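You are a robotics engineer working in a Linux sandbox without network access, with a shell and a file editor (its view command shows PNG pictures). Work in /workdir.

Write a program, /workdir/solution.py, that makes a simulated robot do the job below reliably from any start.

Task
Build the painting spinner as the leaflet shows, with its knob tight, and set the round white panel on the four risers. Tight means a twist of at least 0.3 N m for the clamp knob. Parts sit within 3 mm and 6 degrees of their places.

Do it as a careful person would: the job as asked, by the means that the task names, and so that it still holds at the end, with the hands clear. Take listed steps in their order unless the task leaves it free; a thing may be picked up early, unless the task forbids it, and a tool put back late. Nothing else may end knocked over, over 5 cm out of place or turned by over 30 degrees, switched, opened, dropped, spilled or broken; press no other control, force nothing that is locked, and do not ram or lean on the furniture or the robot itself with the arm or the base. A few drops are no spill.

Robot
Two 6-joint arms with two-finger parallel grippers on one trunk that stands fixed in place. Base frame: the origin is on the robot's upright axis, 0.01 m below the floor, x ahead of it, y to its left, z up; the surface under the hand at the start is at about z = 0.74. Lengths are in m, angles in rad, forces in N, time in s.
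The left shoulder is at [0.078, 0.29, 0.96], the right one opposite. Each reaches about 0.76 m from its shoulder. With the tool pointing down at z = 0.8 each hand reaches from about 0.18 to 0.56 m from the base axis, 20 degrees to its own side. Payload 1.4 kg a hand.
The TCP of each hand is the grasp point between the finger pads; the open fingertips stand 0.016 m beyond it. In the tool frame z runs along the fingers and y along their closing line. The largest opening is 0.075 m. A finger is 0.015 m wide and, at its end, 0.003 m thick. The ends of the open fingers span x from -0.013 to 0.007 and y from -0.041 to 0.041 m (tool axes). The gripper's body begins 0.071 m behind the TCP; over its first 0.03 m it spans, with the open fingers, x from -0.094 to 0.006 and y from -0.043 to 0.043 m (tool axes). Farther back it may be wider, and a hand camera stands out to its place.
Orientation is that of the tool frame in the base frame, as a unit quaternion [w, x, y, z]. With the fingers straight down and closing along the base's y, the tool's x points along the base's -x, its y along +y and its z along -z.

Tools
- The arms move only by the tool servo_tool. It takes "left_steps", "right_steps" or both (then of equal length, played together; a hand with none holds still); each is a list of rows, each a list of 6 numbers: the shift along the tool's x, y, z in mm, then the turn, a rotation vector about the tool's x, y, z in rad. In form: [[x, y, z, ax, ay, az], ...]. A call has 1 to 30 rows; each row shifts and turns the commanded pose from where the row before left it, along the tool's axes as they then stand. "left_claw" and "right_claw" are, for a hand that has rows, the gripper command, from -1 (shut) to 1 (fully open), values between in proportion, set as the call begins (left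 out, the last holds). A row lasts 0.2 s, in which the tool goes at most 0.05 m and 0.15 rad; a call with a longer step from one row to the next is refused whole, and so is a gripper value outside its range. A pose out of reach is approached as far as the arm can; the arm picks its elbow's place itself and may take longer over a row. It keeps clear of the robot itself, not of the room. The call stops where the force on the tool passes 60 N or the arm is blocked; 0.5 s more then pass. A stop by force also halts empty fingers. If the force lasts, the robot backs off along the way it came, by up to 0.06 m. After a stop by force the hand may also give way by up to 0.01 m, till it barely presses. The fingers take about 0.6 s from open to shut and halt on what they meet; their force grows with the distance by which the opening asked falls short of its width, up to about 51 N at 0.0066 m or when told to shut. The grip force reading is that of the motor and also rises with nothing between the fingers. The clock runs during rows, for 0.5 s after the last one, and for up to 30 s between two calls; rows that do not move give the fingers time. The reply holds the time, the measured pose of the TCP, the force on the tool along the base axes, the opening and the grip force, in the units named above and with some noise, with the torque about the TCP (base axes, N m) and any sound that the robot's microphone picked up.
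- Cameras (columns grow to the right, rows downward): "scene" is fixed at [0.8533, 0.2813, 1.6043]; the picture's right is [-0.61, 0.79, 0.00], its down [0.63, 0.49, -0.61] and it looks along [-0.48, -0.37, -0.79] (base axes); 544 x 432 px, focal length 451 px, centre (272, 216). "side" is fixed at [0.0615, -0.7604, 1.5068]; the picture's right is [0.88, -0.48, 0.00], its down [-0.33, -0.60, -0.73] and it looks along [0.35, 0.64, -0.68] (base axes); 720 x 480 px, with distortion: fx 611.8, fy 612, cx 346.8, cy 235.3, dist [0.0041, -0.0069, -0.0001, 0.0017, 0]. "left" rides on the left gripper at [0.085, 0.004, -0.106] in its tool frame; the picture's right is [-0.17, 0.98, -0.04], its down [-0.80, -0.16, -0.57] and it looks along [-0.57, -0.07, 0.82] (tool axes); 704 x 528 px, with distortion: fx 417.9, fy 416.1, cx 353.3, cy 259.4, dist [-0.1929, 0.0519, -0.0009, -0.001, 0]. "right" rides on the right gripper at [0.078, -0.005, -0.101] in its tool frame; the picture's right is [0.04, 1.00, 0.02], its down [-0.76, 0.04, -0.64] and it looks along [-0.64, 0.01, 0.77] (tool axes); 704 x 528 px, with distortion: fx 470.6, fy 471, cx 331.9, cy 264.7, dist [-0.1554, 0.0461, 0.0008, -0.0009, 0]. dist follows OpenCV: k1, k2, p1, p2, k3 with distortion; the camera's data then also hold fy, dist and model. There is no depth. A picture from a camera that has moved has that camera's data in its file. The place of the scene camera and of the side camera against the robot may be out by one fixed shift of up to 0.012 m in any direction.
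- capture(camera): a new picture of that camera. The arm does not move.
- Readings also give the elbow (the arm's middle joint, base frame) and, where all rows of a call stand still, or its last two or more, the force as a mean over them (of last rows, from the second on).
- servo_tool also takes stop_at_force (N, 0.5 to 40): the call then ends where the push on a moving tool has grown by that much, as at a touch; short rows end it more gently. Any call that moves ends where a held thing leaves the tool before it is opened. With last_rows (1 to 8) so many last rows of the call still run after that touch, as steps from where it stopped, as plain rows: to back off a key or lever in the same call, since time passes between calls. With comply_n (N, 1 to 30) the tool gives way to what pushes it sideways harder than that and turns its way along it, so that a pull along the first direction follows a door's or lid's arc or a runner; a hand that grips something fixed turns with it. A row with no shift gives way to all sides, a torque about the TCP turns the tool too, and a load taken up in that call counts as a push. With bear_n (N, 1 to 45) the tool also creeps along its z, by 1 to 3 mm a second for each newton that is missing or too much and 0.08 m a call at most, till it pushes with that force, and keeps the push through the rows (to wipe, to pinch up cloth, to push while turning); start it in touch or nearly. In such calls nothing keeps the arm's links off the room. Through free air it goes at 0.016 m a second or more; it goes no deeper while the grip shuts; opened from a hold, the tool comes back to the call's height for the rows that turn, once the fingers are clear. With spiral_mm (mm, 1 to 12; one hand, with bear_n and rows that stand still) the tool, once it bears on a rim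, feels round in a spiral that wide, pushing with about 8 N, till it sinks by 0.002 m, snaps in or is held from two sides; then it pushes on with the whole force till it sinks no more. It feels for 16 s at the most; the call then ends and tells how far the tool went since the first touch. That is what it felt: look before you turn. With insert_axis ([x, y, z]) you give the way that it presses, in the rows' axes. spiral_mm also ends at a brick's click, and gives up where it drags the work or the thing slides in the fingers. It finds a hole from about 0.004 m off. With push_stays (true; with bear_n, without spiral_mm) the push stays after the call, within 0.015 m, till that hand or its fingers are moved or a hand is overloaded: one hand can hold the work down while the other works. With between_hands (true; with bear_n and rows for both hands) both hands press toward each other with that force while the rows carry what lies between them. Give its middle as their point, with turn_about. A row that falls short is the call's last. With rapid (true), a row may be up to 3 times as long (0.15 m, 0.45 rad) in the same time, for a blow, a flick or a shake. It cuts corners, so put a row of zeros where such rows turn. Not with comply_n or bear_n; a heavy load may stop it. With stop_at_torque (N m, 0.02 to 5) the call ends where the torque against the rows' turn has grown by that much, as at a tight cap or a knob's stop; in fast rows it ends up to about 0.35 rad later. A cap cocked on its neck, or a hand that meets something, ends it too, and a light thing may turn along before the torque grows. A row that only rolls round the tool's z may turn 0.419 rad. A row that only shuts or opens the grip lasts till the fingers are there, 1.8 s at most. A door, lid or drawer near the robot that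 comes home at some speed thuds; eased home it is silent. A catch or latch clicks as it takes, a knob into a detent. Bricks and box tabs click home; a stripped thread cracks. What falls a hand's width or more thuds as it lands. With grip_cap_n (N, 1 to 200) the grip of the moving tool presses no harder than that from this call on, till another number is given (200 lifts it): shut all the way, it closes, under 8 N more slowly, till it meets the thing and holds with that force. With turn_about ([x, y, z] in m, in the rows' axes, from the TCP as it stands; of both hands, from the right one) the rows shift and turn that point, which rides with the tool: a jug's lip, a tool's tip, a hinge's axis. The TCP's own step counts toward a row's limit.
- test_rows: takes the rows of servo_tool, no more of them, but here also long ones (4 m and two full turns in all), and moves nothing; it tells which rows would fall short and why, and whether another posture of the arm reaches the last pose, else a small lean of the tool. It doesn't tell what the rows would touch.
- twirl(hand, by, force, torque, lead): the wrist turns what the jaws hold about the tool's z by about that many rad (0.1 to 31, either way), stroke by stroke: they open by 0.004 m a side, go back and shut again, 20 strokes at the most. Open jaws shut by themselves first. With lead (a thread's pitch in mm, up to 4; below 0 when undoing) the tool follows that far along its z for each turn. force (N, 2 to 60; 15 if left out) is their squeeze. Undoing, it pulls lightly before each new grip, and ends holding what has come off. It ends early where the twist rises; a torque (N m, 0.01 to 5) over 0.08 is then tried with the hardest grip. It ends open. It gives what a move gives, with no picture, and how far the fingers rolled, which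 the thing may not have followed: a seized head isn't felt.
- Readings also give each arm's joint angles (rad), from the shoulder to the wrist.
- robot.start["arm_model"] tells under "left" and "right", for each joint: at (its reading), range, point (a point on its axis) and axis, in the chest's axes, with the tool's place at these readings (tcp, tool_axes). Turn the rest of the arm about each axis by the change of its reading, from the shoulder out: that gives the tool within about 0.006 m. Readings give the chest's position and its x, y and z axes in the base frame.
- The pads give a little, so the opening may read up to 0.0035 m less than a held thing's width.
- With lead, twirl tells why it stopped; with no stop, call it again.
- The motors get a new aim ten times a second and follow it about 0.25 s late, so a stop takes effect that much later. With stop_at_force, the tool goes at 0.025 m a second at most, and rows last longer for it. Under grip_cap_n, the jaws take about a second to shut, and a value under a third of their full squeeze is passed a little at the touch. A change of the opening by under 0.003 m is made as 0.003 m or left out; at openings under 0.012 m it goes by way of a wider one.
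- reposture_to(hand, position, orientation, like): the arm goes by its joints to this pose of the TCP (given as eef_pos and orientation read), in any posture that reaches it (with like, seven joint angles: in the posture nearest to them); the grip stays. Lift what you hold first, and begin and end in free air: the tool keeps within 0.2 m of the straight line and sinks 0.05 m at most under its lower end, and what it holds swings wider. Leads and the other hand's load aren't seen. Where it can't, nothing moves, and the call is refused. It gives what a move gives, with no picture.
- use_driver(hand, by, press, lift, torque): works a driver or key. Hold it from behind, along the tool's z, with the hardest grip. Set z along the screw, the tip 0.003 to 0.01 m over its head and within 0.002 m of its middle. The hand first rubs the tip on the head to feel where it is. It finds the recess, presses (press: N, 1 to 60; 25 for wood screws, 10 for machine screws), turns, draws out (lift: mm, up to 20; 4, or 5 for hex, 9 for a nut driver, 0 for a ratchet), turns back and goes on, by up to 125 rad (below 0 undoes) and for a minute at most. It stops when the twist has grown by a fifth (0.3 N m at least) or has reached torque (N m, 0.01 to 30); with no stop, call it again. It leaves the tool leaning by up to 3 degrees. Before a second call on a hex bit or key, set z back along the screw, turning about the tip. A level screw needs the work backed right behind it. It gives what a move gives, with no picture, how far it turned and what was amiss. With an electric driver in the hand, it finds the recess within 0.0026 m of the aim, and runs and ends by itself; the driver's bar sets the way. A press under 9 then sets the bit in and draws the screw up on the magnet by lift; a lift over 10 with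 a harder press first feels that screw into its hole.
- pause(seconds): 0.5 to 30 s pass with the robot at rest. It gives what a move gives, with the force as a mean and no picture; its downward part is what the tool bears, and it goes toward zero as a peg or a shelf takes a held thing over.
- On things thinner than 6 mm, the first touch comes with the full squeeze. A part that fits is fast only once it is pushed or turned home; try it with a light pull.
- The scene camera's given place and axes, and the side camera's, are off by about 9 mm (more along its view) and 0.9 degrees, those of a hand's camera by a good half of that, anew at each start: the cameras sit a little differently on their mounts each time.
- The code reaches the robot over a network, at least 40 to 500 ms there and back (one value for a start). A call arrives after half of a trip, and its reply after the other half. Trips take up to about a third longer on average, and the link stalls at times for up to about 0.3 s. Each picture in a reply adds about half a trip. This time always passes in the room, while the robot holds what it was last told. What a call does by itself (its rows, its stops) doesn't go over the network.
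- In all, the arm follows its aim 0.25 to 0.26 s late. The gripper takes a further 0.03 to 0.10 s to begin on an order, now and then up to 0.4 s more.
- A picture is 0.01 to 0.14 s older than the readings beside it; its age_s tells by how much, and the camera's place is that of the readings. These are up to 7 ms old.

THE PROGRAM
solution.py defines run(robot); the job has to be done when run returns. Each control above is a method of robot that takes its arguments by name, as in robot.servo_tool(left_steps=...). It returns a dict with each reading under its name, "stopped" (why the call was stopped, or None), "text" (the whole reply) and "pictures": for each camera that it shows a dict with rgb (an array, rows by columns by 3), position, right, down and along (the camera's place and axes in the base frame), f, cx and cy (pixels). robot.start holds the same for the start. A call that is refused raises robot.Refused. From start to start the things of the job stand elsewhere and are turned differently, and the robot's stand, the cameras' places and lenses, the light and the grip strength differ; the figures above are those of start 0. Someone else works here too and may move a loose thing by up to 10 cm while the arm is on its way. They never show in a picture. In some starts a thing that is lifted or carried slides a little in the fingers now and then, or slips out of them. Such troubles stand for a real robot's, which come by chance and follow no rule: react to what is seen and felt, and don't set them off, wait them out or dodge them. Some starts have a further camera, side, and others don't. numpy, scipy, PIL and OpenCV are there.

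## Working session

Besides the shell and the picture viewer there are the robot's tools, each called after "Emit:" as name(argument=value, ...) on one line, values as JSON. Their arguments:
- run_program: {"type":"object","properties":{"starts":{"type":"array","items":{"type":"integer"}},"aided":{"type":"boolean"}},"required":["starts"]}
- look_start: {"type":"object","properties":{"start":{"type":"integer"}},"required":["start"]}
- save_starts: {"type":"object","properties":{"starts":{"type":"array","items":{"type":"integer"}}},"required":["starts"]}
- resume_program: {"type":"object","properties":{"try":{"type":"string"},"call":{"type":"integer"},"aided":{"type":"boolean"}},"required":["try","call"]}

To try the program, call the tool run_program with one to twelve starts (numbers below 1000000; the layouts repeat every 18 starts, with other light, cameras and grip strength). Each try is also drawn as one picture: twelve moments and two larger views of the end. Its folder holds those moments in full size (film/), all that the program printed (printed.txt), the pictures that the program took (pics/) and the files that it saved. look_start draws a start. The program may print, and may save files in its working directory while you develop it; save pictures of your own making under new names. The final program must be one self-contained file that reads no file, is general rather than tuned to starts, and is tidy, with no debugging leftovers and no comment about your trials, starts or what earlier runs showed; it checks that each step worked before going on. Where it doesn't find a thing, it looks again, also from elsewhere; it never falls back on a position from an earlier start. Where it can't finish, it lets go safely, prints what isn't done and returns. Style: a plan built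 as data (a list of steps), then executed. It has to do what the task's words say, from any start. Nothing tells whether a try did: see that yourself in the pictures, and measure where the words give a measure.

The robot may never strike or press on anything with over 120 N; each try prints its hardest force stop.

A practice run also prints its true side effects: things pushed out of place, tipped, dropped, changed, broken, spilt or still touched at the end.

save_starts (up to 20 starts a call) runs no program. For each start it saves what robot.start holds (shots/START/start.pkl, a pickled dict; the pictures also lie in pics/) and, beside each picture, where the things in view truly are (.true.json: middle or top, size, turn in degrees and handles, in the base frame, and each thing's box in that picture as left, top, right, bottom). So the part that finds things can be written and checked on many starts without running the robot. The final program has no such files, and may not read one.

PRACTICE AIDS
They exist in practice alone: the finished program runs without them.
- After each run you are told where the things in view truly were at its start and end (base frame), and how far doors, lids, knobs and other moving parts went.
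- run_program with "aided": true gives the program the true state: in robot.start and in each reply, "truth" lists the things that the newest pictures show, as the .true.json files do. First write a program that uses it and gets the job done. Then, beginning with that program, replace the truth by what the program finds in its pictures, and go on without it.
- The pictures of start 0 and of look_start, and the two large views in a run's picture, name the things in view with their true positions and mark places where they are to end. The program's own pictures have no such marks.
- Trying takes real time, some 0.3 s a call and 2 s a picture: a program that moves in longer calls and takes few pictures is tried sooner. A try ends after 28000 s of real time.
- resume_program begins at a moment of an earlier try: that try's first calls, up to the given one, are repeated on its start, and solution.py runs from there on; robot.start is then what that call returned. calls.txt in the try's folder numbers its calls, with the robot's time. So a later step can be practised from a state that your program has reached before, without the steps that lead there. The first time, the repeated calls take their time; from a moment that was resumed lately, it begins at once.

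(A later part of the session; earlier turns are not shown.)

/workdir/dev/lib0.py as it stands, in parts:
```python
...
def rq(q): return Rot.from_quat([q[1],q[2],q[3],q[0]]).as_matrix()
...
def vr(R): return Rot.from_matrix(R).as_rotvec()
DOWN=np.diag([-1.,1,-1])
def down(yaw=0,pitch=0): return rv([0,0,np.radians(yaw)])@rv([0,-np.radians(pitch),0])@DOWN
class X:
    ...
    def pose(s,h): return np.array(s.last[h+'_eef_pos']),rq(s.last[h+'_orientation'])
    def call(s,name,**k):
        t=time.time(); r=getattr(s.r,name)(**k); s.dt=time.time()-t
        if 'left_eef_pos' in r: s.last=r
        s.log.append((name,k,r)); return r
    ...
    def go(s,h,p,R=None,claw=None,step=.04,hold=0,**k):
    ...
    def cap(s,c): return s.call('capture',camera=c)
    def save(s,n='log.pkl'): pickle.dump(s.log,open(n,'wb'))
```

View /tmp/a.png

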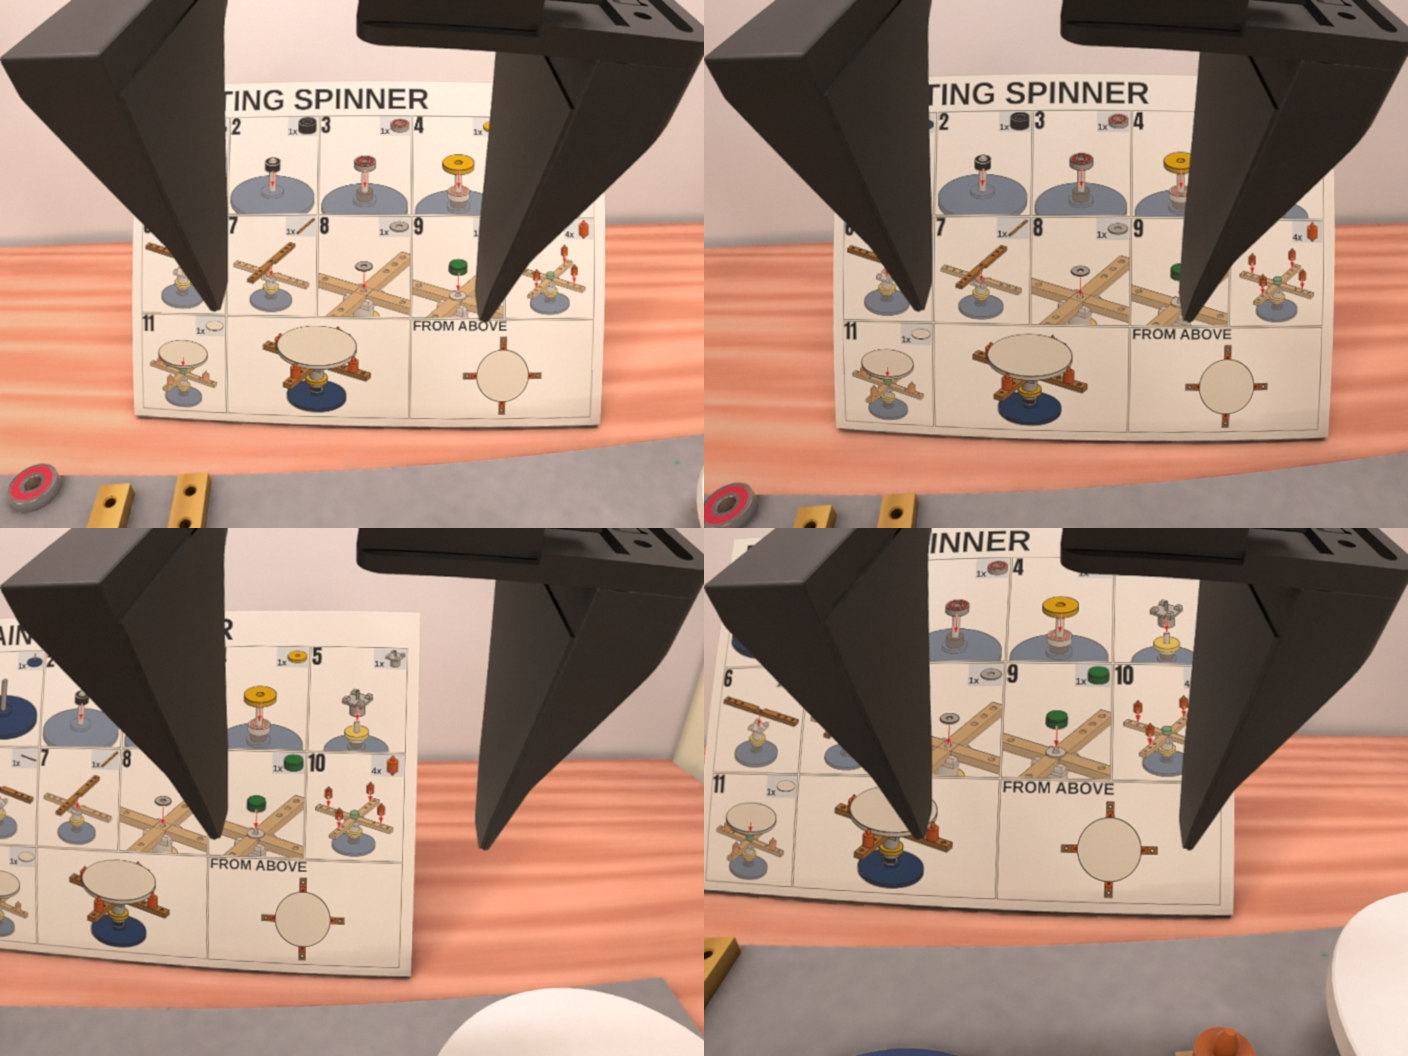

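```bash
cd /workdir; python3 -c "
from PIL import Image
W=Image.new('RGB',(704*2,528+400))
for i,n in enumerate(['017','048']):
    W.paste(Image.open(f'runs/002_start0/pics/{n}_right.png').rotate(180),(704*(i%2),528*(i//2)))
im=Image.open('runs/002_start0/pics/014_right.png').rotate(180)
im2=Image.open('runs/002_start0/pics/012_right.png').rotate(180)
W.paste(im.resize((533,400)),(0,528))
W.paste(im2.crop((340,255,470,385)).resize((400,400),Image.LANCZOS),(540,528))
W.paste(im2.crop((110,245,250,370)).resize((448,400),Image.LANCZOS),(950,528))
W.save('/tmp/a.png'); print(Image.open('runs/002_start0/film.png').size)"; pip list 2>/dev/null | head -40; which gcc g++ cc
```

```text
(1280, 1000)which: no gcc in (/usr/local/sbin:/usr/local/bin:/usr/sbin:/usr/bin:/sbin:/bin)
which: no g++ in (/usr/local/sbin:/usr/local/bin:/usr/sbin:/usr/bin:/sbin:/bin)
which: no cc in (/usr/local/sbin:/usr/local/bin:/usr/sbin:/usr/bin:/sbin:/bin)
```

View /tmp/a.png

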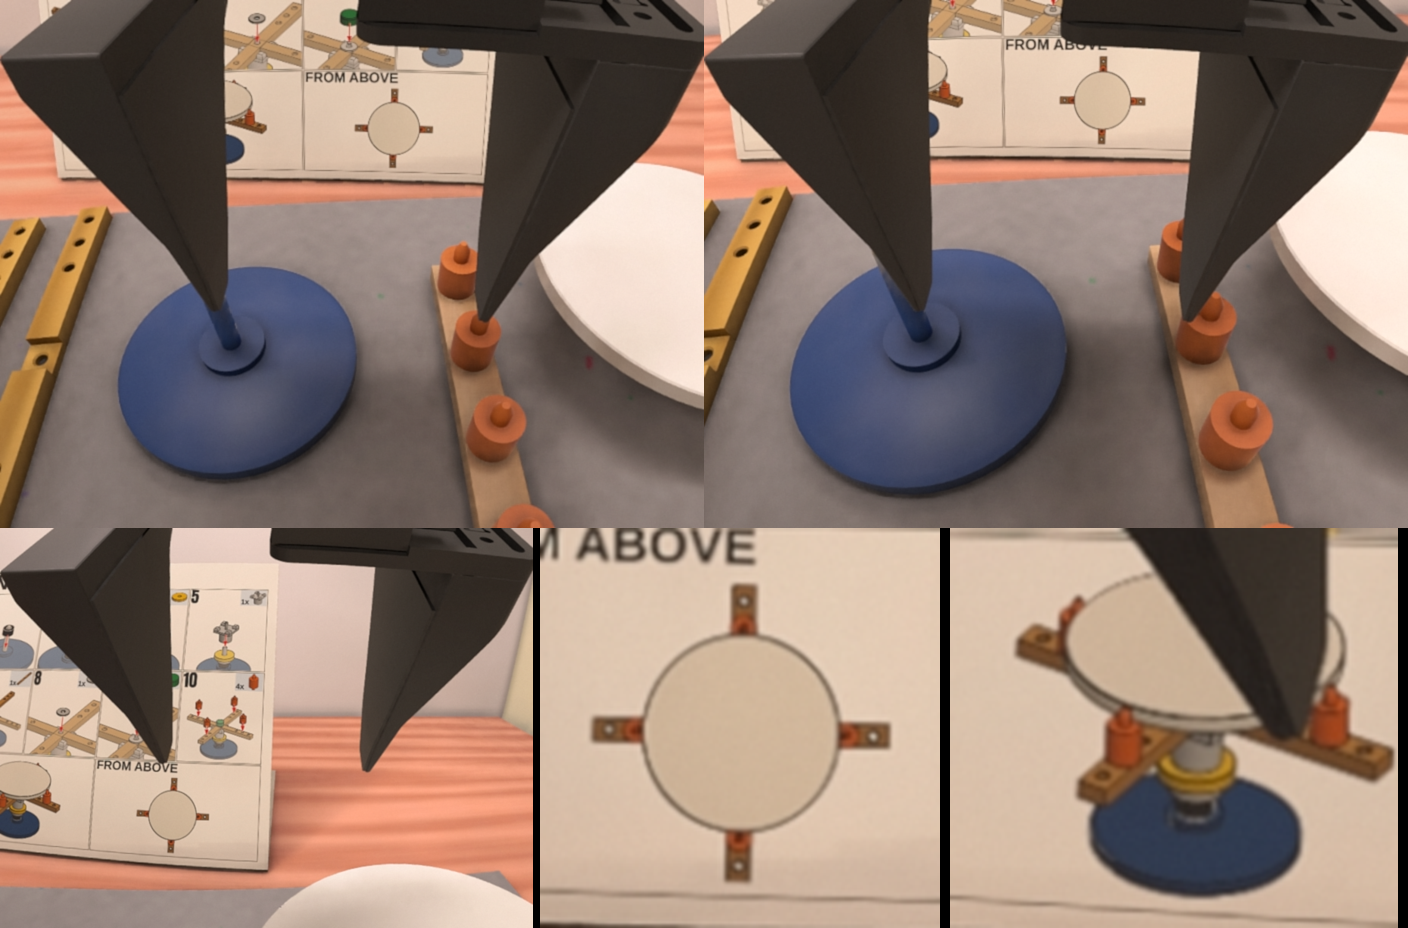

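View /workdir/runs/002_start0/film.png

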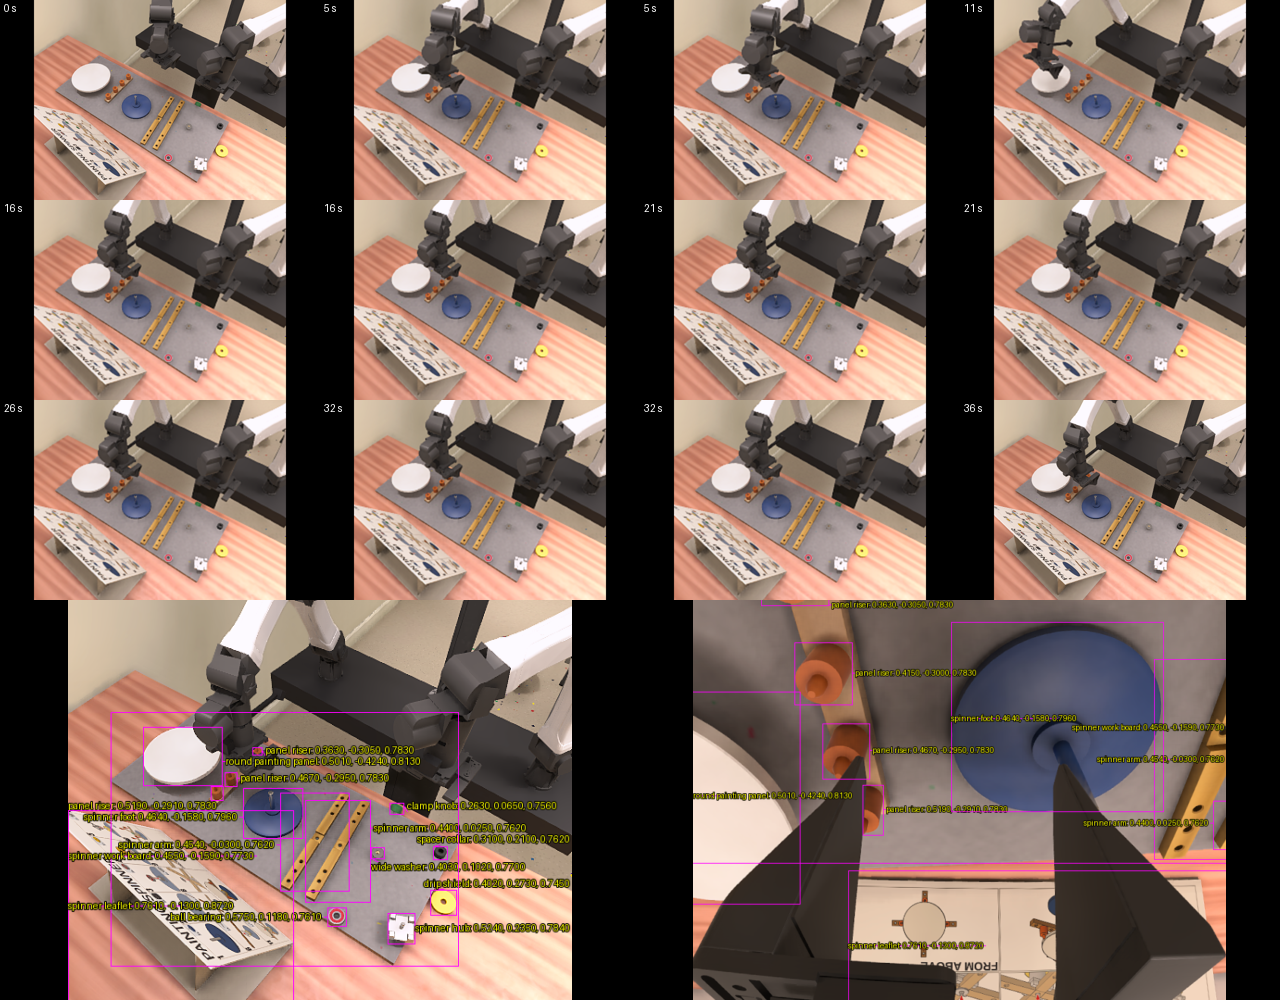

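```bash
cd /workdir; cat > dev/kin.py <<'E'
from lib0 import *
def rod(a,t):
    x,y,z=a; K=np.array([[0,-z,y],[z,0,-x],[-y,x,0]]); return np.eye(3)+np.sin(t)*K+(1-np.cos(t))*K@K
class Kin:
    J=[0,1,3,4,5,6]
    def __init__(s,start,h):
        m=start['arm_model'][h]; c=np.array(start['chest position']); A=np.array(start['chest axes']).T
        s.at=np.array(m['at'])[s.J]; s.lim=np.array(m['range'])[s.J]
        s.pt=np.array(m['point'])[s.J]@A.T+c; ax=np.array(m['axis'])[s.J]@A.T; s.ax=ax/np.linalg.norm(ax,axis=1)[:,None]
        s.p0=A@np.array(m['tcp'])+c; s.R0=Rot.from_matrix(A@np.array(m['tool_axes']).T).as_matrix()
    def fk(s,q,jac=False):
        R=np.eye(3); t=np.zeros(3); P=[];A=[]
        for i in range(6):
            P.append(R@s.pt[i]+t); A.append(R@s.ax[i])
            Ri=rod(s.ax[i],q[i]-s.at[i]); t=t+R@(s.pt[i]-Ri@s.pt[i]); R=R@Ri
        p=R@s.p0+t; R=R@s.R0
        if not jac: return p,R
        P=np.array(P);A=np.array(A)
        return p,R,np.vstack([np.cross(A,p-P).T,A.T]),P
    def ik(s,p,R,q=None,margin=.03):
        q=np.array(s.at if q is None else q,float)
        for it in range(60):
            p1,R1,J,_=s.fk(q,True)
            e=np.r_[p-p1,.3*vr(R@R1.T)]
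            if np.abs(e).max()<1e-5: break
            J[3:]*=.3
            d=np.linalg.solve(J.T@J+1e-5*np.eye(6),J.T@e); d*=min(1,.4/np.abs(d).max())
            q=np.clip(q+d,s.lim[:,0]+margin,s.lim[:,1]-margin)
        return q,np.linalg.norm(e)
E
cd dev; python3 -c "
from kin import *
np.set_printoptions(precision=3,suppress=True,linewidth=200)
for s in sorted(int(x) for x in os.listdir('../shots')):
    d=pickle.load(open(f'../shots/{s}/start.pkl','rb'))
    for h in('left','right'):
        p,R=np.array(d[h+'_eef_pos']),rq(d[h+'_orientation']); c=d['pictures'][h]
        k=Kin(d,h); pf,Rf=k.fk(np.array(d[h+'_joint angles'])[k.J])
        print(s,h[0],p,np.degrees(vr(R@DOWN.T)).round(0),'cam',R.T@(c['position']-p),R.T@c['along'],(R.T@c['right'])[0].round(2),c['rgb'].shape[:2],c['f'],c.get('dist',[0])[0],'fk',(np.linalg.norm(pf-p)*1e3).round(1),np.degrees(np.linalg.norm(vr(Rf@R.T))).round(2))
"
```

```text
0 l [0.301 0.145 0.975] [ 0. -0. -0.] cam [ 0.086  0.005 -0.106] [-0.567 -0.068  0.821] -0.17 (528, 704) 417.9 -0.1929 fk 0.1 0.05
0 r [ 0.317 -0.108  0.975] [-0. -0.  0.] cam [ 0.077 -0.005 -0.101] [-0.642  0.006  0.766] 0.03 (528, 704) 470.6 -0.1554 fk 0.2 0.02
1 l [0.322 0.23  0.958] [ 0. -0. -0.] cam [ 0.077  0.01  -0.101] [-0.56  -0.085  0.824] -0.05 (528, 704) 446.9 -0.1423 fk 0.6 0.13
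1 r [ 0.321 -0.094  0.958] [ 0. -0.  0.] cam [ 0.076 -0.012 -0.1  ] [-0.661  0.118  0.741] 0.09 (528, 704) 421.0 -0.1743 fk 0.2 0.07
2 l [0.304 0.137 0.974] [-0.  0. -0.] cam [ 0.08   0.007 -0.1  ] [-0.598 -0.02   0.801] -0.05 (528, 704) 433.8 -0.151 fk 0.4 0.07
2 r [ 0.343 -0.195  0.974] [0. 0. 0.] cam [ 0.08  -0.012 -0.103] [-0.63   0.124  0.767] 0.06 (528, 704) 446.5 -0.1195 fk 0.4 0.18
3 l [0.279 0.279 0.991] [-0.  0. -0.] cam [ 0.083  0.002 -0.106] [-0.592 -0.096  0.8  ] -0.05 (528, 704) 468.2 -0.1965 fk 0.4 0.08
3 r [ 0.274 -0.014  0.993] [ 0. -0.  0.] cam [ 0.083 -0.005 -0.101] [-0.669  0.029  0.742] 0.1 (528, 704) 440.2 -0.1572 fk 0.3 0.15
4 l [0.339 0.206 0.956] [-0. -0. -0.] cam [ 0.081  0.012 -0.105] [-0.612 -0.086  0.786] -0.19 (528, 704) 403.1 -0.1383 fk 0.3 0.15
4 r [ 0.281 -0.429  0.955] [-0.  0. -0.] cam [ 0.081 -0.011 -0.102] [-0.574  0.039  0.818] 0.04 (528, 704) 392.2 -0.1646 fk 0.3 0.02
5 l [0.299 0.26  0.962] [ 0. -0. -0.] cam [ 0.077  0.014 -0.1  ] [-0.563 -0.041  0.825] -0.01 (528, 704) 444.3 -0.1441 fk 0.5 0.1
5 r [ 0.298 -0.397  0.961] [-0.  0. -0.] cam [ 0.077 -0.004 -0.103] [-0.677 -0.003  0.736] -0.01 (528, 704) 419.3 -0.1673 fk 0.4 0.06
6 l [0.32  0.095 0.961] [-0. -0. -0.] cam [ 0.085  0.002 -0.106] [-0.643 -0.108  0.758] -0.13 (528, 704) 458.8 -0.1877 fk 0.5 0.09
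6 r [ 0.305 -0.136  0.961] [0. 0. 0.] cam [ 0.083 -0.007 -0.1  ] [-0.623  0.008  0.782] 0.12 (528, 704) 440.9 -0.144 fk 0.5 0.04
8 l [0.343 0.194 0.968] [-0.  0. -0.] cam [ 0.081  0.005 -0.102] [-0.62   0.006  0.785] -0.08 (528, 704) 383.3 -0.1573 fk 0.3 0.16
8 r [ 0.315 -0.109  0.968] [0. 0. 0.] cam [ 0.08  -0.004 -0.105] [-0.572  0.07   0.817] 0.04 (528, 704) 411.0 -0.1393 fk 0.4 0.16
9 l [0.261 0.464 0.97 ] [ 0. -0.  0.] cam [ 0.084  0.002 -0.105] [-0.581 -0.059  0.812] -0.17 (528, 704) 422.8 -0.159 fk 0.3 0.1
9 r [ 0.262 -0.464  1.029] [-1.  0. -0.] cam [ 0.086 -0.003 -0.105] [-0.549  0.081  0.832] 0.13 (528, 704) 433.1 -0.1764 fk 0.4 0.06
10 l [0.324 0.223 0.967] [-1.  0. -0.] cam [ 0.086  0.011 -0.104] [-0.672 -0.068  0.738] -0.15 (528, 704) 404.0 -0.1722 fk 0.6 0.09
10 r [ 0.271 -0.032  0.967] [0. 0. 0.] cam [ 0.079 -0.012 -0.101] [-0.56   0.02   0.828] 0.08 (528, 704) 453.9 -0.1626 fk 0.5 0.11
11 l [0.308 0.126 0.959] [-0.  0. -0.] cam [ 0.087  0.003 -0.103] [-0.608 -0.087  0.789] -0.11 (528, 704) 463.7 -0.1972 fk 0.8 0.1
11 r [ 0.356 -0.17   0.959] [ 0. -0.  0.] cam [ 0.087 -0.01  -0.106] [-0.593  0.04   0.804] 0.09 (528, 704) 434.3 -0.1636 fk 0.4 0.06
12 l [0.276 0.187 1.017] [-0.  0. -0.] cam [ 0.076  0.001 -0.1  ] [-0.672 -0.007  0.74 ] -0.04 (528, 704) 438.0 -0.1623 fk 0.3 0.13
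12 r [ 0.283 -0.433  0.973] [-0.  0. -0.] cam [ 0.081 -0.004 -0.101] [-0.573  0.104  0.813] 0.05 (528, 704) 438.1 -0.1971 fk 0.4 0.11
13 l [0.33  0.277 0.998] [ 0.  0. -0.] cam [ 0.078  0.013 -0.104] [-0.639 -0.089  0.764] -0.15 (528, 704) 434.8 -0.1658 fk 0.6 0.07
13 r [ 0.271 -0.046  0.966] [ 0. -0.  0.] cam [ 0.081 -0.006 -0.104] [-0.533  0.092  0.841] 0.21 (528, 704) 414.6 -0.1899 fk 0.5 0.12
14 l [0.348 0.244 0.969] [ 0. -0. -0.] cam [ 0.088  0.012 -0.105] [-0.623 -0.107  0.775] -0.12 (528, 704) 403.4 -0.1689 fk 0.4 0.05
14 r [ 0.296 -0.401  0.968] [-0.  0. -0.] cam [ 0.084 -0.008 -0.106] [-0.599  0.089  0.796] 0.12 (528, 704) 471.5 -0.1804 fk 0.4 0.12
15 l [0.317 0.236 0.998] [-0. -0. -0.] cam [ 0.08   0.005 -0.103] [-0.664 -0.039  0.747] -0.01 (528, 704) 445.7 -0.1669 fk 0.6 0.23
15 r [ 0.27  -0.047  0.982] [ 0. -0.  0.] cam [ 0.087 -0.012 -0.106] [-0.637 -0.002  0.771] 0.02 (528, 704) 431.2 -0.1327 fk 0.3 0.06
16 l [0.292 0.408 0.954] [0. 0. 0.] cam [ 0.084  0.003 -0.103] [-0.652 -0.096  0.752] -0.18 (528, 704) 472.4 -0.1934 fk 0.6 0.19
16 r [ 0.329 -0.272  1.005] [0. 0. 0.] cam [ 0.078 -0.014 -0.102] [-0.619  0.033  0.784] 0.0 (528, 704) 429.6 -0.1346 fk 0.5 0.09
17 l [0.276 0.443 0.968] [0. 0. 0.] cam [ 0.084  0.006 -0.102] [-0.541 -0.02   0.841] -0.14 (528, 704) 398.2 -0.1241 fk 0.7 0.08
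17 r [ 0.335 -0.21   0.968] [ 0. -0.  0.] cam [ 0.082 -0.003 -0.104] [-0.648  0.034  0.761] 0.15 (528, 704) 410.4 -0.1758 fk 0.3 0.07
```

```bash
cd /workdir/dev; cat > reach.py <<'E'
from kin import *
d=pickle.load(open('../shots/0/start.pkl','rb')); k=Kin(d,'right')
for z in(.76,.87):
  print('z',z,'rows pitch, cols yaw 0,30,60,90,110,130')
  for th in(-45,-30,-15,0,10,20,30,40,60,90):
    row=[]
    for ps in(0,30,60,90,110,130):
        ok=[];q=None
        for r in np.arange(.1,.8,.01):
            q1,e=k.ik(np.array([.06+r,-.3,z]),down(ps,th),[0,.6,1.4,1,1.57,0] if q is None else q)
            if e<1e-3: ok.append(r); q=q1
        row.append('%.2f-%.2f'%(min(ok),max(ok)) if ok else '    -    ')
    print('%4d'%th,'  '.join(row))
E
time python3 reach.py
```

```text
z 0.76 rows pitch, cols yaw 0,30,60,90,110,130
 -45 0.10-0.27  0.10-0.29  0.10-0.36  0.10-0.49  0.10-0.57  0.10-0.39
 -30 0.10-0.35  0.10-0.37  0.10-0.43  0.10-0.51  0.10-0.57  0.10-0.38
 -15 0.10-0.42  0.10-0.43  0.10-0.47  0.10-0.52  0.10-0.56  0.15-0.31
   0 0.10-0.49  0.10-0.49  0.10-0.51  0.10-0.53  0.11-0.54  0.13-0.16
  10 0.10-0.53  0.10-0.53  0.11-0.53  0.11-0.53  0.11-0.53      -    
  20 0.15-0.57  0.14-0.57  0.12-0.55  0.10-0.53  0.16-0.51      -    
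  30 0.19-0.61  0.18-0.60  0.13-0.57  0.11-0.53      -          -    
  40 0.24-0.65  0.21-0.64  0.11-0.59  0.20-0.52      -          -    
  60 0.32-0.72  0.26-0.69  0.18-0.62      -          -          -    
  90 0.59-0.75  0.56-0.72  0.48-0.65      -          -          -    
z 0.87 rows pitch, cols yaw 0,30,60,90,110,130
 -45 0.10-0.20  0.10-0.22  0.10-0.30  0.10-0.47  0.10-0.57  0.10-0.39
 -30 0.10-0.29  0.10-0.31  0.10-0.38  0.10-0.49  0.10-0.56  0.10-0.38
 -15 0.10-0.38  0.10-0.39  0.10-0.44  0.10-0.50  0.10-0.54  0.10-0.31
   0 0.10-0.46  0.10-0.47  0.10-0.48  0.10-0.50  0.10-0.52  0.10-0.16
  10 0.10-0.51  0.10-0.51  0.10-0.51  0.10-0.50  0.10-0.50      -    
  20 0.10-0.55  0.10-0.54  0.10-0.53  0.10-0.50  0.16-0.47      -    
  30 0.10-0.59  0.10-0.58  0.10-0.55  0.11-0.50      -          -    
  40 0.11-0.64  0.10-0.62  0.10-0.57  0.20-0.48      -          -    
  60 0.27-0.71  0.13-0.69  0.18-0.61      -          -          -    
  90 0.52-0.77  0.49-0.74  0.40-0.67      -          -          -    
real	0m59.671s
user	0m59.790s
sys	0m0.040s
```

```bash
cd /workdir; cat > dev/lib1.py <<'E'
class Y(X):
    def __init__(s,robot):
        super().__init__(robot)
        st=robot.start
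        s.kin={h:Kin(st,h) for h in s.cmd}
        s.mount={}
        for h in s.cmd:
            p,R=s.pose(h); c=st['pictures'][h]
            s.mount[h]=(R.T@(c['position']-p),R.T@np.array([c['right'],c['down'],c['along']]).T)
    def q(s,h): return np.array(s.last[h+'_joint angles'])[Kin.J]
    def goj(s,h,p,R,claw=None):
        k=s.kin[h]; p=np.array(p,float)
        q0,_=k.ik(*s.cmd[h],s.q(h),0); q1,e=k.ik(p,R,q0,.06)
        if e>1e-3: print('unreachable',p,e); return False
        n=2
        while True:
            P=[s.cmd[h]]+[k.fk(q0+(q1-q0)*i/n) for i in range(1,n+1)]
            rows=[s.rows(a,b,n=1)[0] for a,b in zip(P,P[1:])]
            a=np.array(rows)
            if np.linalg.norm(a[:,:3],axis=1).max()<40 and np.linalg.norm(a[:,3:],axis=1).max()<.14: break
            n+=1
        rows+=[[0]*6]
        for i in range(0,len(rows),30):
            kw={h+'_steps':rows[i:i+30]}
            if claw is not None: kw[h+'_claw']=claw
            r=s.call('servo_tool',**kw)
        s.cmd[h]=P[-1]; m=s.pose(h)
        print(h,'t',r['time_s'],'cmd',p.round(4),'err mm',((m[0]-p)*1000).round(1),'deg',np.degrees(vr(m[1]@R.T)).round(2),'F',r[h+'_ft_force'],r['stopped'],[(a,b) for a,b in r.items() if 'reach' in a])
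        if np.linalg.norm(m[0]-p)>.015: s.cmd[h]=m
        return True
    def look(s,h,t,dist,yaw,pitch,up=.1):
        R=down(yaw,pitch); cp,cR=s.mount[h]
        d=R@cR@np.array([0,-up,1]); d/=np.linalg.norm(d)
        p=np.array(t)-d*dist-R@cp
        if s.goj(h,p,R): s.cap(h)
E
cat dev/lib0.py > solution.py; tail -n +2 dev/kin.py >> solution.py; cat dev/lib1.py >> solution.py; cat >> solution.py <<'E'
def run(robot):
    x=Y(robot)
    T={}
    for t in robot.start['truth']: T.setdefault(t['name'],[]).append(np.array(t['centre']))
    for n in ['spacer collar','drip shield','spinner hub','ball bearing','wide washer','clamp knob']:
        t=T[n][0]; a=np.degrees(np.arctan2(t[1]-.3,t[0]-.06))
        d=.19 if 'hub' in n else .165
        x.goj('left',x.cmd['left'][0]+[0,0,.0],x.cmd['left'][1])
        x.look('left',t,.26,a,5)
        x.look('left',t,d,a,5)
        x.look('left',t,.24,a,5)
        if 'bear' not in n:
            x.look('left',t,.24,a+(90 if 'hub' in n else 0),-30)
            x.look('left',t,d,a+(90 if 'hub' in n else 0),-30)
            x.look('left',t,.24,a+(90 if 'hub' in n else 0),-30)
    x.goj('left',[.3,.35,.97],down(0,0))
    f=T['spinner foot'][0]
    for yaw,pit,d in[(20,0,.28),(20,0,.21),(20,25,.25),(90,-30,.24),(110,-35,.2),(-60,0,.25),(20,-25,.25)]:
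        x.look('right',f,d,yaw,pit,0)
    a=T['spinner arm'][0]
    for yaw,pit,d in[(30,0,.35),(30,-20,.33),(90,-20,.33),(120,-30,.30),(-20,0,.3),(-60,-10,.3),(0,0,.26),(0,0,.18),(0,0,.33)]:
        x.look('right',a,d,yaw,pit,0.2)
    a=T['panel riser'][0]
    for yaw,pit,d in[(0,0,.3),(0,0,.19),(20,30,.22),(0,-30,.2)]:
        x.look('right',a,d,yaw,pit,0.1)
    x.goj('right',[.4,-.2,.95],down(10,0))
    for c in(.5,0,-.5,-1):
        x.go('right',x.cmd['right'][0],claw=c,hold=2); x.cap('right')
        x.go('left',x.cmd['left'][0],claw=c,hold=2); x.cap('left')
    x.save()
E
```

```text
(no output)
```

Emit:
run_program(starts=[0], aided=true)

```text
start 0: the program ran to its end; ended at 92 s after 86 calls; force stops 0; side effects: none; picture: runs/003_start0/film.png
truly, at the start (base frame, m): spacer collar middle [0.31, 0.21, 0.762], turned -139.0 degrees; ball bearing middle [0.575, 0.118, 0.761], turned -116.0 degrees; drip shield middle [0.402, 0.273, 0.745], turned -113.0 degrees; spinner hub middle [0.524, 0.235, 0.784], turned -151.0 degrees; wide washer middle [0.403, 0.102, 0.77], turned -97.0 degrees; spinner arm middle [0.454, -0.03, 0.762], turned -170.0 degrees; spinner arm middle [0.44, 0.025, 0.762], turned -170.0 degrees; panel riser middle [0.363, -0.305, 0.783], turned -17.0 degrees; panel riser middle [0.415, -0.3, 0.783], turned 21.0 degrees; panel riser middle [0.467, -0.295, 0.783], turned 154.0 degrees; panel riser middle [0.519, -0.291, 0.783], turned -67.0 degrees; round painting panel middle [0.501, -0.424, 0.813], turned -15.0 degrees; clamp knob middle [0.263, 0.065, 0.756], turned 131.0 degrees; spinner foot middle [0.464, -0.158, 0.796], turned -85.0 degrees; spinner work board middle [0.455, -0.159, 0.773],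 turned -85.0 degrees
truly, at the end (base frame, m): spacer collar middle [0.31, 0.21, 0.762], turned -139.0 degrees; ball bearing middle [0.575, 0.118, 0.761], turned -116.0 degrees; drip shield middle [0.402, 0.273, 0.745], turned -113.0 degrees; spinner hub middle [0.524, 0.235, 0.784], turned -151.0 degrees; wide washer middle [0.403, 0.102, 0.77], turned -97.0 degrees; spinner arm middle [0.454, -0.03, 0.762], turned -170.0 degrees; spinner arm middle [0.44, 0.025, 0.762], turned -170.0 degrees; panel riser middle [0.363, -0.305, 0.783], turned -17.0 degrees; panel riser middle [0.415, -0.3, 0.783], turned 21.0 degrees; panel riser middle [0.467, -0.295, 0.783], turned 154.0 degrees; panel riser middle [0.519, -0.291, 0.783], turned -67.0 degrees; round painting panel middle [0.501, -0.424, 0.813], turned -15.0 degrees; clamp knob middle [0.263, 0.065, 0.756], turned 131.0 degrees; spinner foot middle [0.464, -0.158, 0.796], turned -85.0 degrees; spinner work board middle [0.455, -0.159, 0.773], turned -85.0 degrees; spinner leaflet middle [0.761, -0.13, 0.872], turned -91.0 degrees
0.3, -0.7, 0.3] None []
right t 63.1 cmd [ 0.4255 -0.0839  0.8867] err mm [ 0.2  0.6 -1.4] deg [-0.3   0.17  0.16] F [-1.3, -0.3, -0.2] None []
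unreachable [ 0.42770473 -0.16728401  0.91348774] 0.21378352410778298
unreachable [ 0.37248457 -0.07030051  0.96822416] 0.006317351232058202
unreachable [ 0.44093614 -0.03082731  0.96705198] 0.21099140342463227
unreachable [ 0.44818454 -0.04172729  0.96705198] 0.17687496417708165
unreachable [ 0.43733836 -0.01264913  0.93598145] 0.09525136916094626
right t 65.3 cmd [ 0.3932 -0.0018  0.9244] err mm [-0.  -0.8  1.7] deg [ 0.04  0.23 -0.15] F [-2.1, -1.4, -0.9] None []
unreachable [0.44020476 0.005402   0.93347769] 0.02117641059575678
right t 67.0 cmd [ 0.4064 -0.0243  0.8893] err mm [-0.2 -0.5  2.1] deg [ 0.23 -0.11 -0.34] F [0.7, -0.3, 0.3] None []
right t 68.9 cmd [ 0.4448 -0.0245  0.8191] err mm [0.1 1.  0.4] deg [ 0.11  0.   -0.34] F [1.5, 0.0, 0.1] None []
unreachable [ 0.37284804 -0.02418454  0.95067486] 0.004940260210566181
right t 72.0 cmd [ 0.2713 -0.3004  0.9301] err mm [ 1.  -2.1 -0.4] deg [-0.34  0.   -0.46] F [1.5, 0.4, 0.7] None []
right t 73.7 cmd [ 0.3332 -0.3002  0.8392] err mm [ 2.4 -2.1 -0.3] deg [-0.34  0.23  0.  ] F [-0.5, 0.5, 0.1] None []
right t 75.8 cmd [ 0.2853 -0.3282  0.8297] err mm [-0.1  0.  -0.7] deg [-0.12  0.24 -0.6 ] F [0.8, -0.5, 0.4] None []
unreachable [ 0.36450601 -0.30022985  0.8565119 ] 0.015573799989140696
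right t 78.2 cmd [ 0.4  -0.2   0.95] err mm [-2.5  3.2 -0.6] deg [ 0.35 -0.08  0.33] F [-1.9, -0.7, 0.1] None []
right t 79.6 cmd [ 0.4  -0.2   0.95] err mm [-2.9  2.9 -1.9] deg [-0.01  0.11  0.33] F [0.8, 0.3, -0.2] w 0.0561 None [] 0.6s
left t 81.3 cmd [0.3  0.35 0.97] err mm [-0.6 -2.6 -1.5] deg [-0.    0.23  0.34] F [-0.1, -0.4, 0.0] w 0.0561 None [] 0.7s
right t 83.1 cmd [ 0.4  -0.2   0.95] err mm [-2.5  2.1 -1.8] deg [0.1  0.12 0.1 ] F [-0.7, -0.6, -1.3] w 0.038 None [] 0.7s
left t 84.8 cmd [0.3  0.35 0.97] err mm [-0.6 -3.1 -1.1] deg [-0.    0.23  0.11] F [0.0, 0.1, 0.3] w 0.038 None [] 0.7s
right t 86.5 cmd [ 0.4  -0.2   0.95] err mm [-2.6  2.3 -1.8] deg [0.1  0.12 0.1 ] F [0.4, -0.1, -0.3] w 0.0191 None [] 0.7s
left t 88.2 cmd [0.3  0.35 0.97] err mm [-0.6 -3.1 -1.1] deg [-0.    0.23  0.11] F [-0.2, 0.4, 0.0] w 0.0191 None [] 0.7s
right t 90.1 cmd [ 0.4  -0.2   0.95] err mm [-2.7  2.4 -1.8] deg [0.1  0.12 0.21] F [-0.7, 0.3, -0.8] w 0.0 None [] 0.8s
left t 91.8 cmd [0.3  0.35 0.97] err mm [-0.6 -3.2 -1.1] deg [-0.    0.23  0.11] F [1.2, 0.4, 0.2] w 0.0 None [] 0.6s
```

```bash
cd /workdir; ls runs/003_start0/pics/*.png | xargs -n1 basename | tr '\n' ' '; cat > dev/sheet.py <<'E'
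import sys,pickle,numpy as np,cv2
def pics(run):
    L=pickle.load(open(f'/workdir/runs/{run}/log.pkl','rb')); out=[]; last=None
    for n,k,r in L:
        if 'left_eef_pos' in r: last=r
        for c,p in r['pictures'].items(): out.append((c,p,last,r))
    return out
def sheet(ims,cols,name='/tmp/a.png',labels=None):
    h=max(i.shape[0] for i in ims); w=max(i.shape[1] for i in ims)
    W=np.zeros((h*((len(ims)+cols-1)//cols),w*cols,3),np.uint8)
    for n,i in enumerate(ims):
        i=np.ascontiguousarray(i).copy()
        if labels is not None: cv2.putText(i,str(labels[n]),(3,14),0,.5,(0,255,255),1)
        W[h*(n//cols):h*(n//cols)+i.shape[0],w*(n%cols):w*(n%cols)+i.shape[1]]=i
    cv2.imwrite(name,W[...,::-1])
E
cd dev; python3 -c "
from sheet import *
P=pics('003_start0')
print(P[4][3]['truth'][0])
I=[i for i,p in enumerate(P) if p[0]=='left'][1:-4]
sheet([P[i][1]['rgb'][108:328,243:463][::-1,::-1] for i in I],7,labels=I)
"
```

```text
000_left.png 000_right.png 000_scene.png 000_side.png 003_left.png 005_left.png 008_left.png 010_left.png 014_left.png 016_left.png 018_left.png 022_left.png 024_left.png 026_left.png 029_left.png 031_left.png 033_left.png 038_left.png 041_left.png 043_left.png 046_left.png 049_left.png 051_left.png 053_left.png 057_right.png 059_right.png 061_right.png 064_right.png 067_right.png 069_right.png 071_right.png 074_right.png 076_right.png 078_right.png 081_right.png 084_right.png 087_left.png 089_right.png 091_left.png 094_right.png 096_left.png 098_right.png 101_left.png {'name': 'spacer collar', 'centre': [0.31, 0.21, 0.762], 'size': [0.026, 0.026, 0.015], 'yaw': -139.0, 'tilt': 0, 'foot_top_z': [0.755, 0.77]}
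```

View /tmp/a.png

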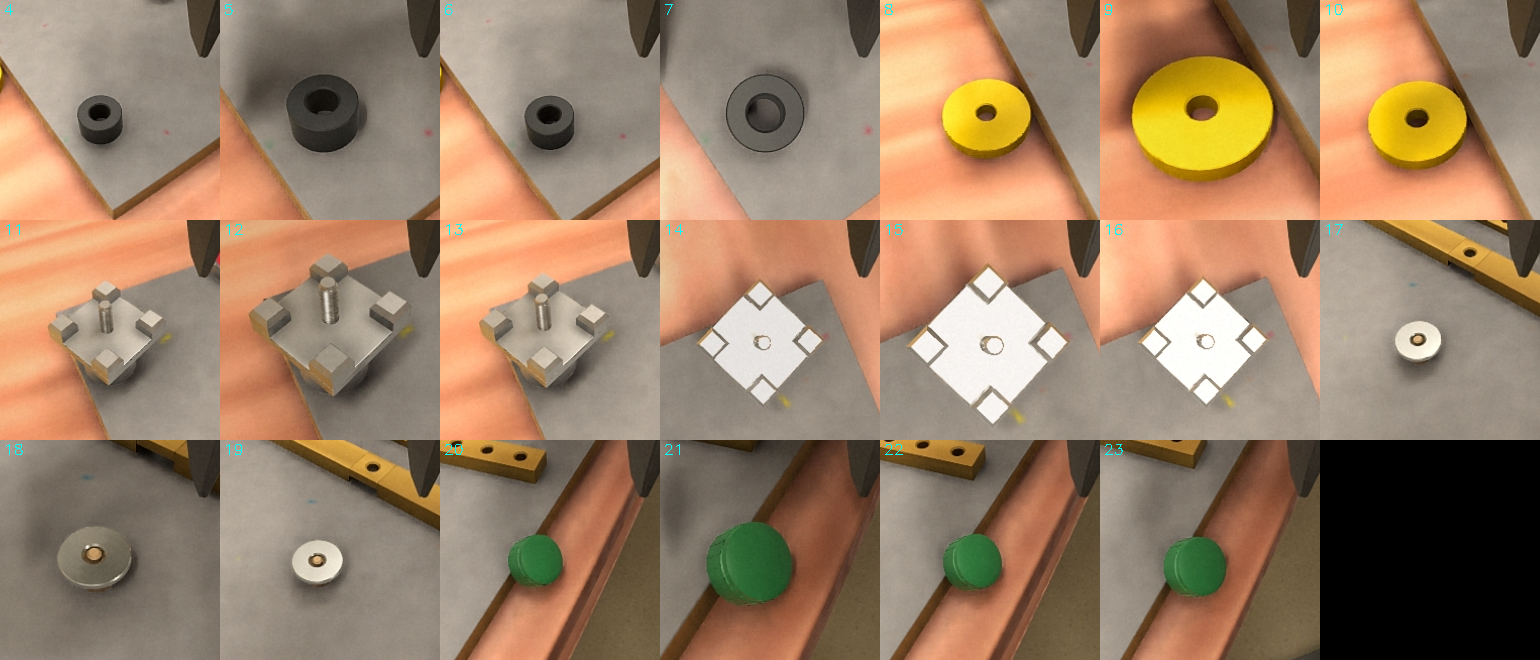

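```bash
cd /workdir/dev; python3 -c "
from sheet import *
P=pics('003_start0')
I=[25,26,30,33,38,39]
sheet([P[i][1]['rgb'][::-1,::-1] for i in I],2,labels=I)
"
```

```text
(no output)
```

View /tmp/a.png

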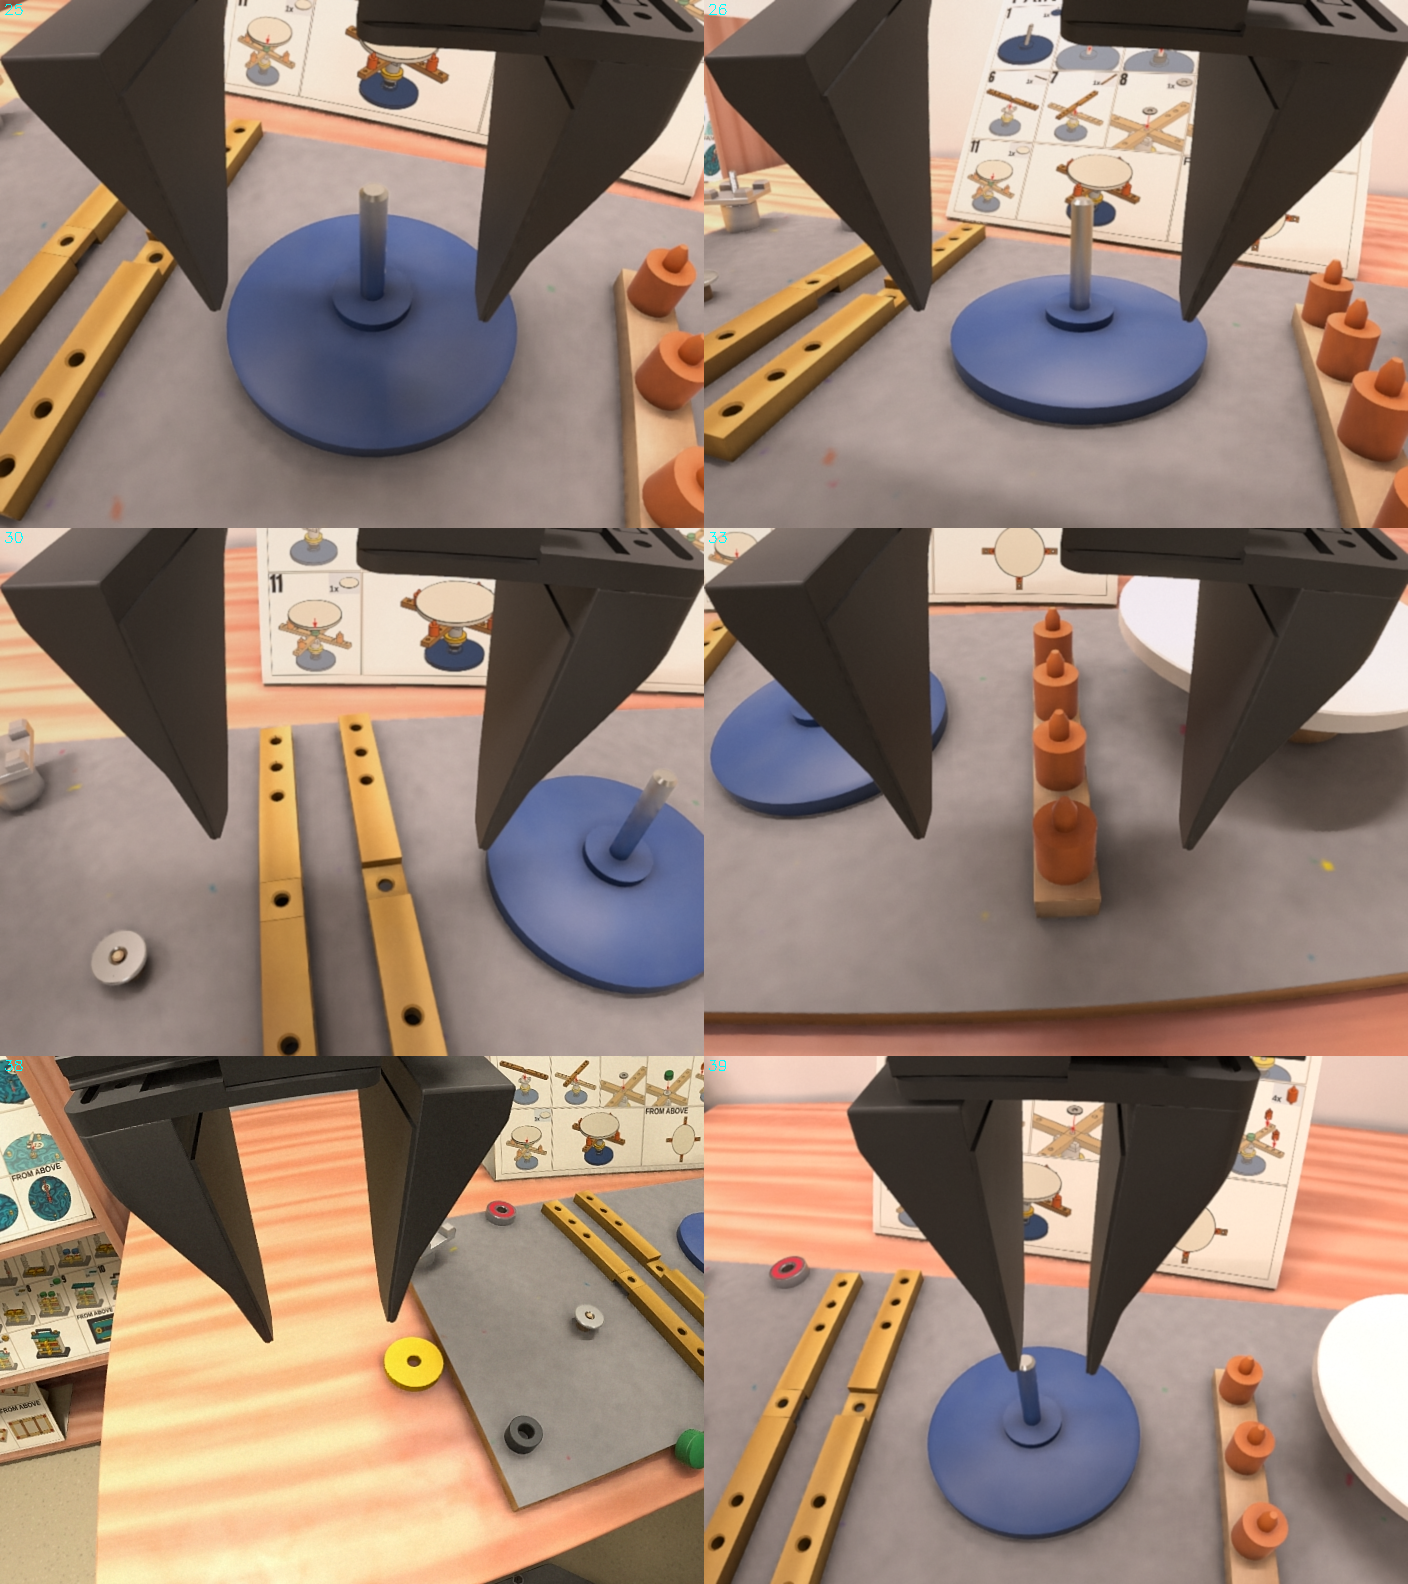

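Emit:
save_starts(starts=[18,19,20,21,22,23,24,25,26,27,28,29,30,31,32,33,34,35,44,52])

```text
shots/18: start.pkl, pics/000_scene.true.json, pics/000_right.true.json, pics/000_left.true.json, pics/000_side.true.json
shots/19: start.pkl, pics/000_scene.true.json, pics/000_right.true.json, pics/000_left.true.json, pics/000_side.true.json
shots/20: start.pkl, pics/000_scene.true.json, pics/000_right.true.json, pics/000_left.true.json, pics/000_side.true.json
shots/21: start.pkl, pics/000_scene.true.json, pics/000_right.true.json, pics/000_left.true.json, pics/000_side.true.json
shots/22: start.pkl, pics/000_scene.true.json, pics/000_right.true.json, pics/000_left.true.json, pics/000_side.true.json
shots/23: start.pkl, pics/000_scene.true.json, pics/000_right.true.json, pics/000_left.true.json, pics/000_side.true.json
shots/24: start.pkl, pics/000_scene.true.json, pics/000_right.true.json, pics/000_left.true.json, pics/000_side.true.json
shots/25: start.pkl, pics/000_scene.true.json, pics/000_right.true.json, pics/000_left.true.json, pics/000_side.true.json
shots/26: start.pkl, pics/000_scene.true.json, pics/000_right.true.json, pics/000_left.true.json, pics/000_side.true.json
shots/27: start.pkl, pics/000_scene.true.json, pics/000_right.true.json, pics/000_left.true.json, pics/000_side.true.json
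shots/28: start.pkl, pics/000_scene.true.json, pics/000_right.true.json, pics/000_left.true.json, pics/000_side.true.json
shots/29: start.pkl, pics/000_scene.true.json, pics/000_right.true.json, pics/000_left.true.json, pics/000_side.true.json
shots/30: start.pkl, pics/000_scene.true.json, pics/000_right.true.json, pics/000_left.true.json, pics/000_side.true.json
shots/31: start.pkl, pics/000_scene.true.json, pics/000_right.true.json, pics/000_left.true.json, pics/000_side.true.json
shots/32: start.pkl, pics/000_scene.true.json, pics/000_right.true.json, pics/000_left.true.json, pics/000_side.true.json
shots/33: start.pkl, pics/000_scene.true.json, pics/000_right.true.json, pics/000_left.true.json, pics/000_side.true.json
shots/34: start.pkl, pics/000_scene.true.json, pics/000_right.true.json, pics/000_left.true.json, pics/000_side.true.json
shots/35: start.pkl, pics/000_scene.true.json, pics/000_right.true.json, pics/000_left.true.json, pics/000_side.true.json
shots/44: start.pkl, pics/000_scene.true.json, pics/000_right.true.json, pics/000_left.true.json, pics/000_side.true.json
shots/52: start.pkl, pics/000_scene.true.json, pics/000_right.true.json, pics/000_left.true.json, pics/000_side.true.json
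```

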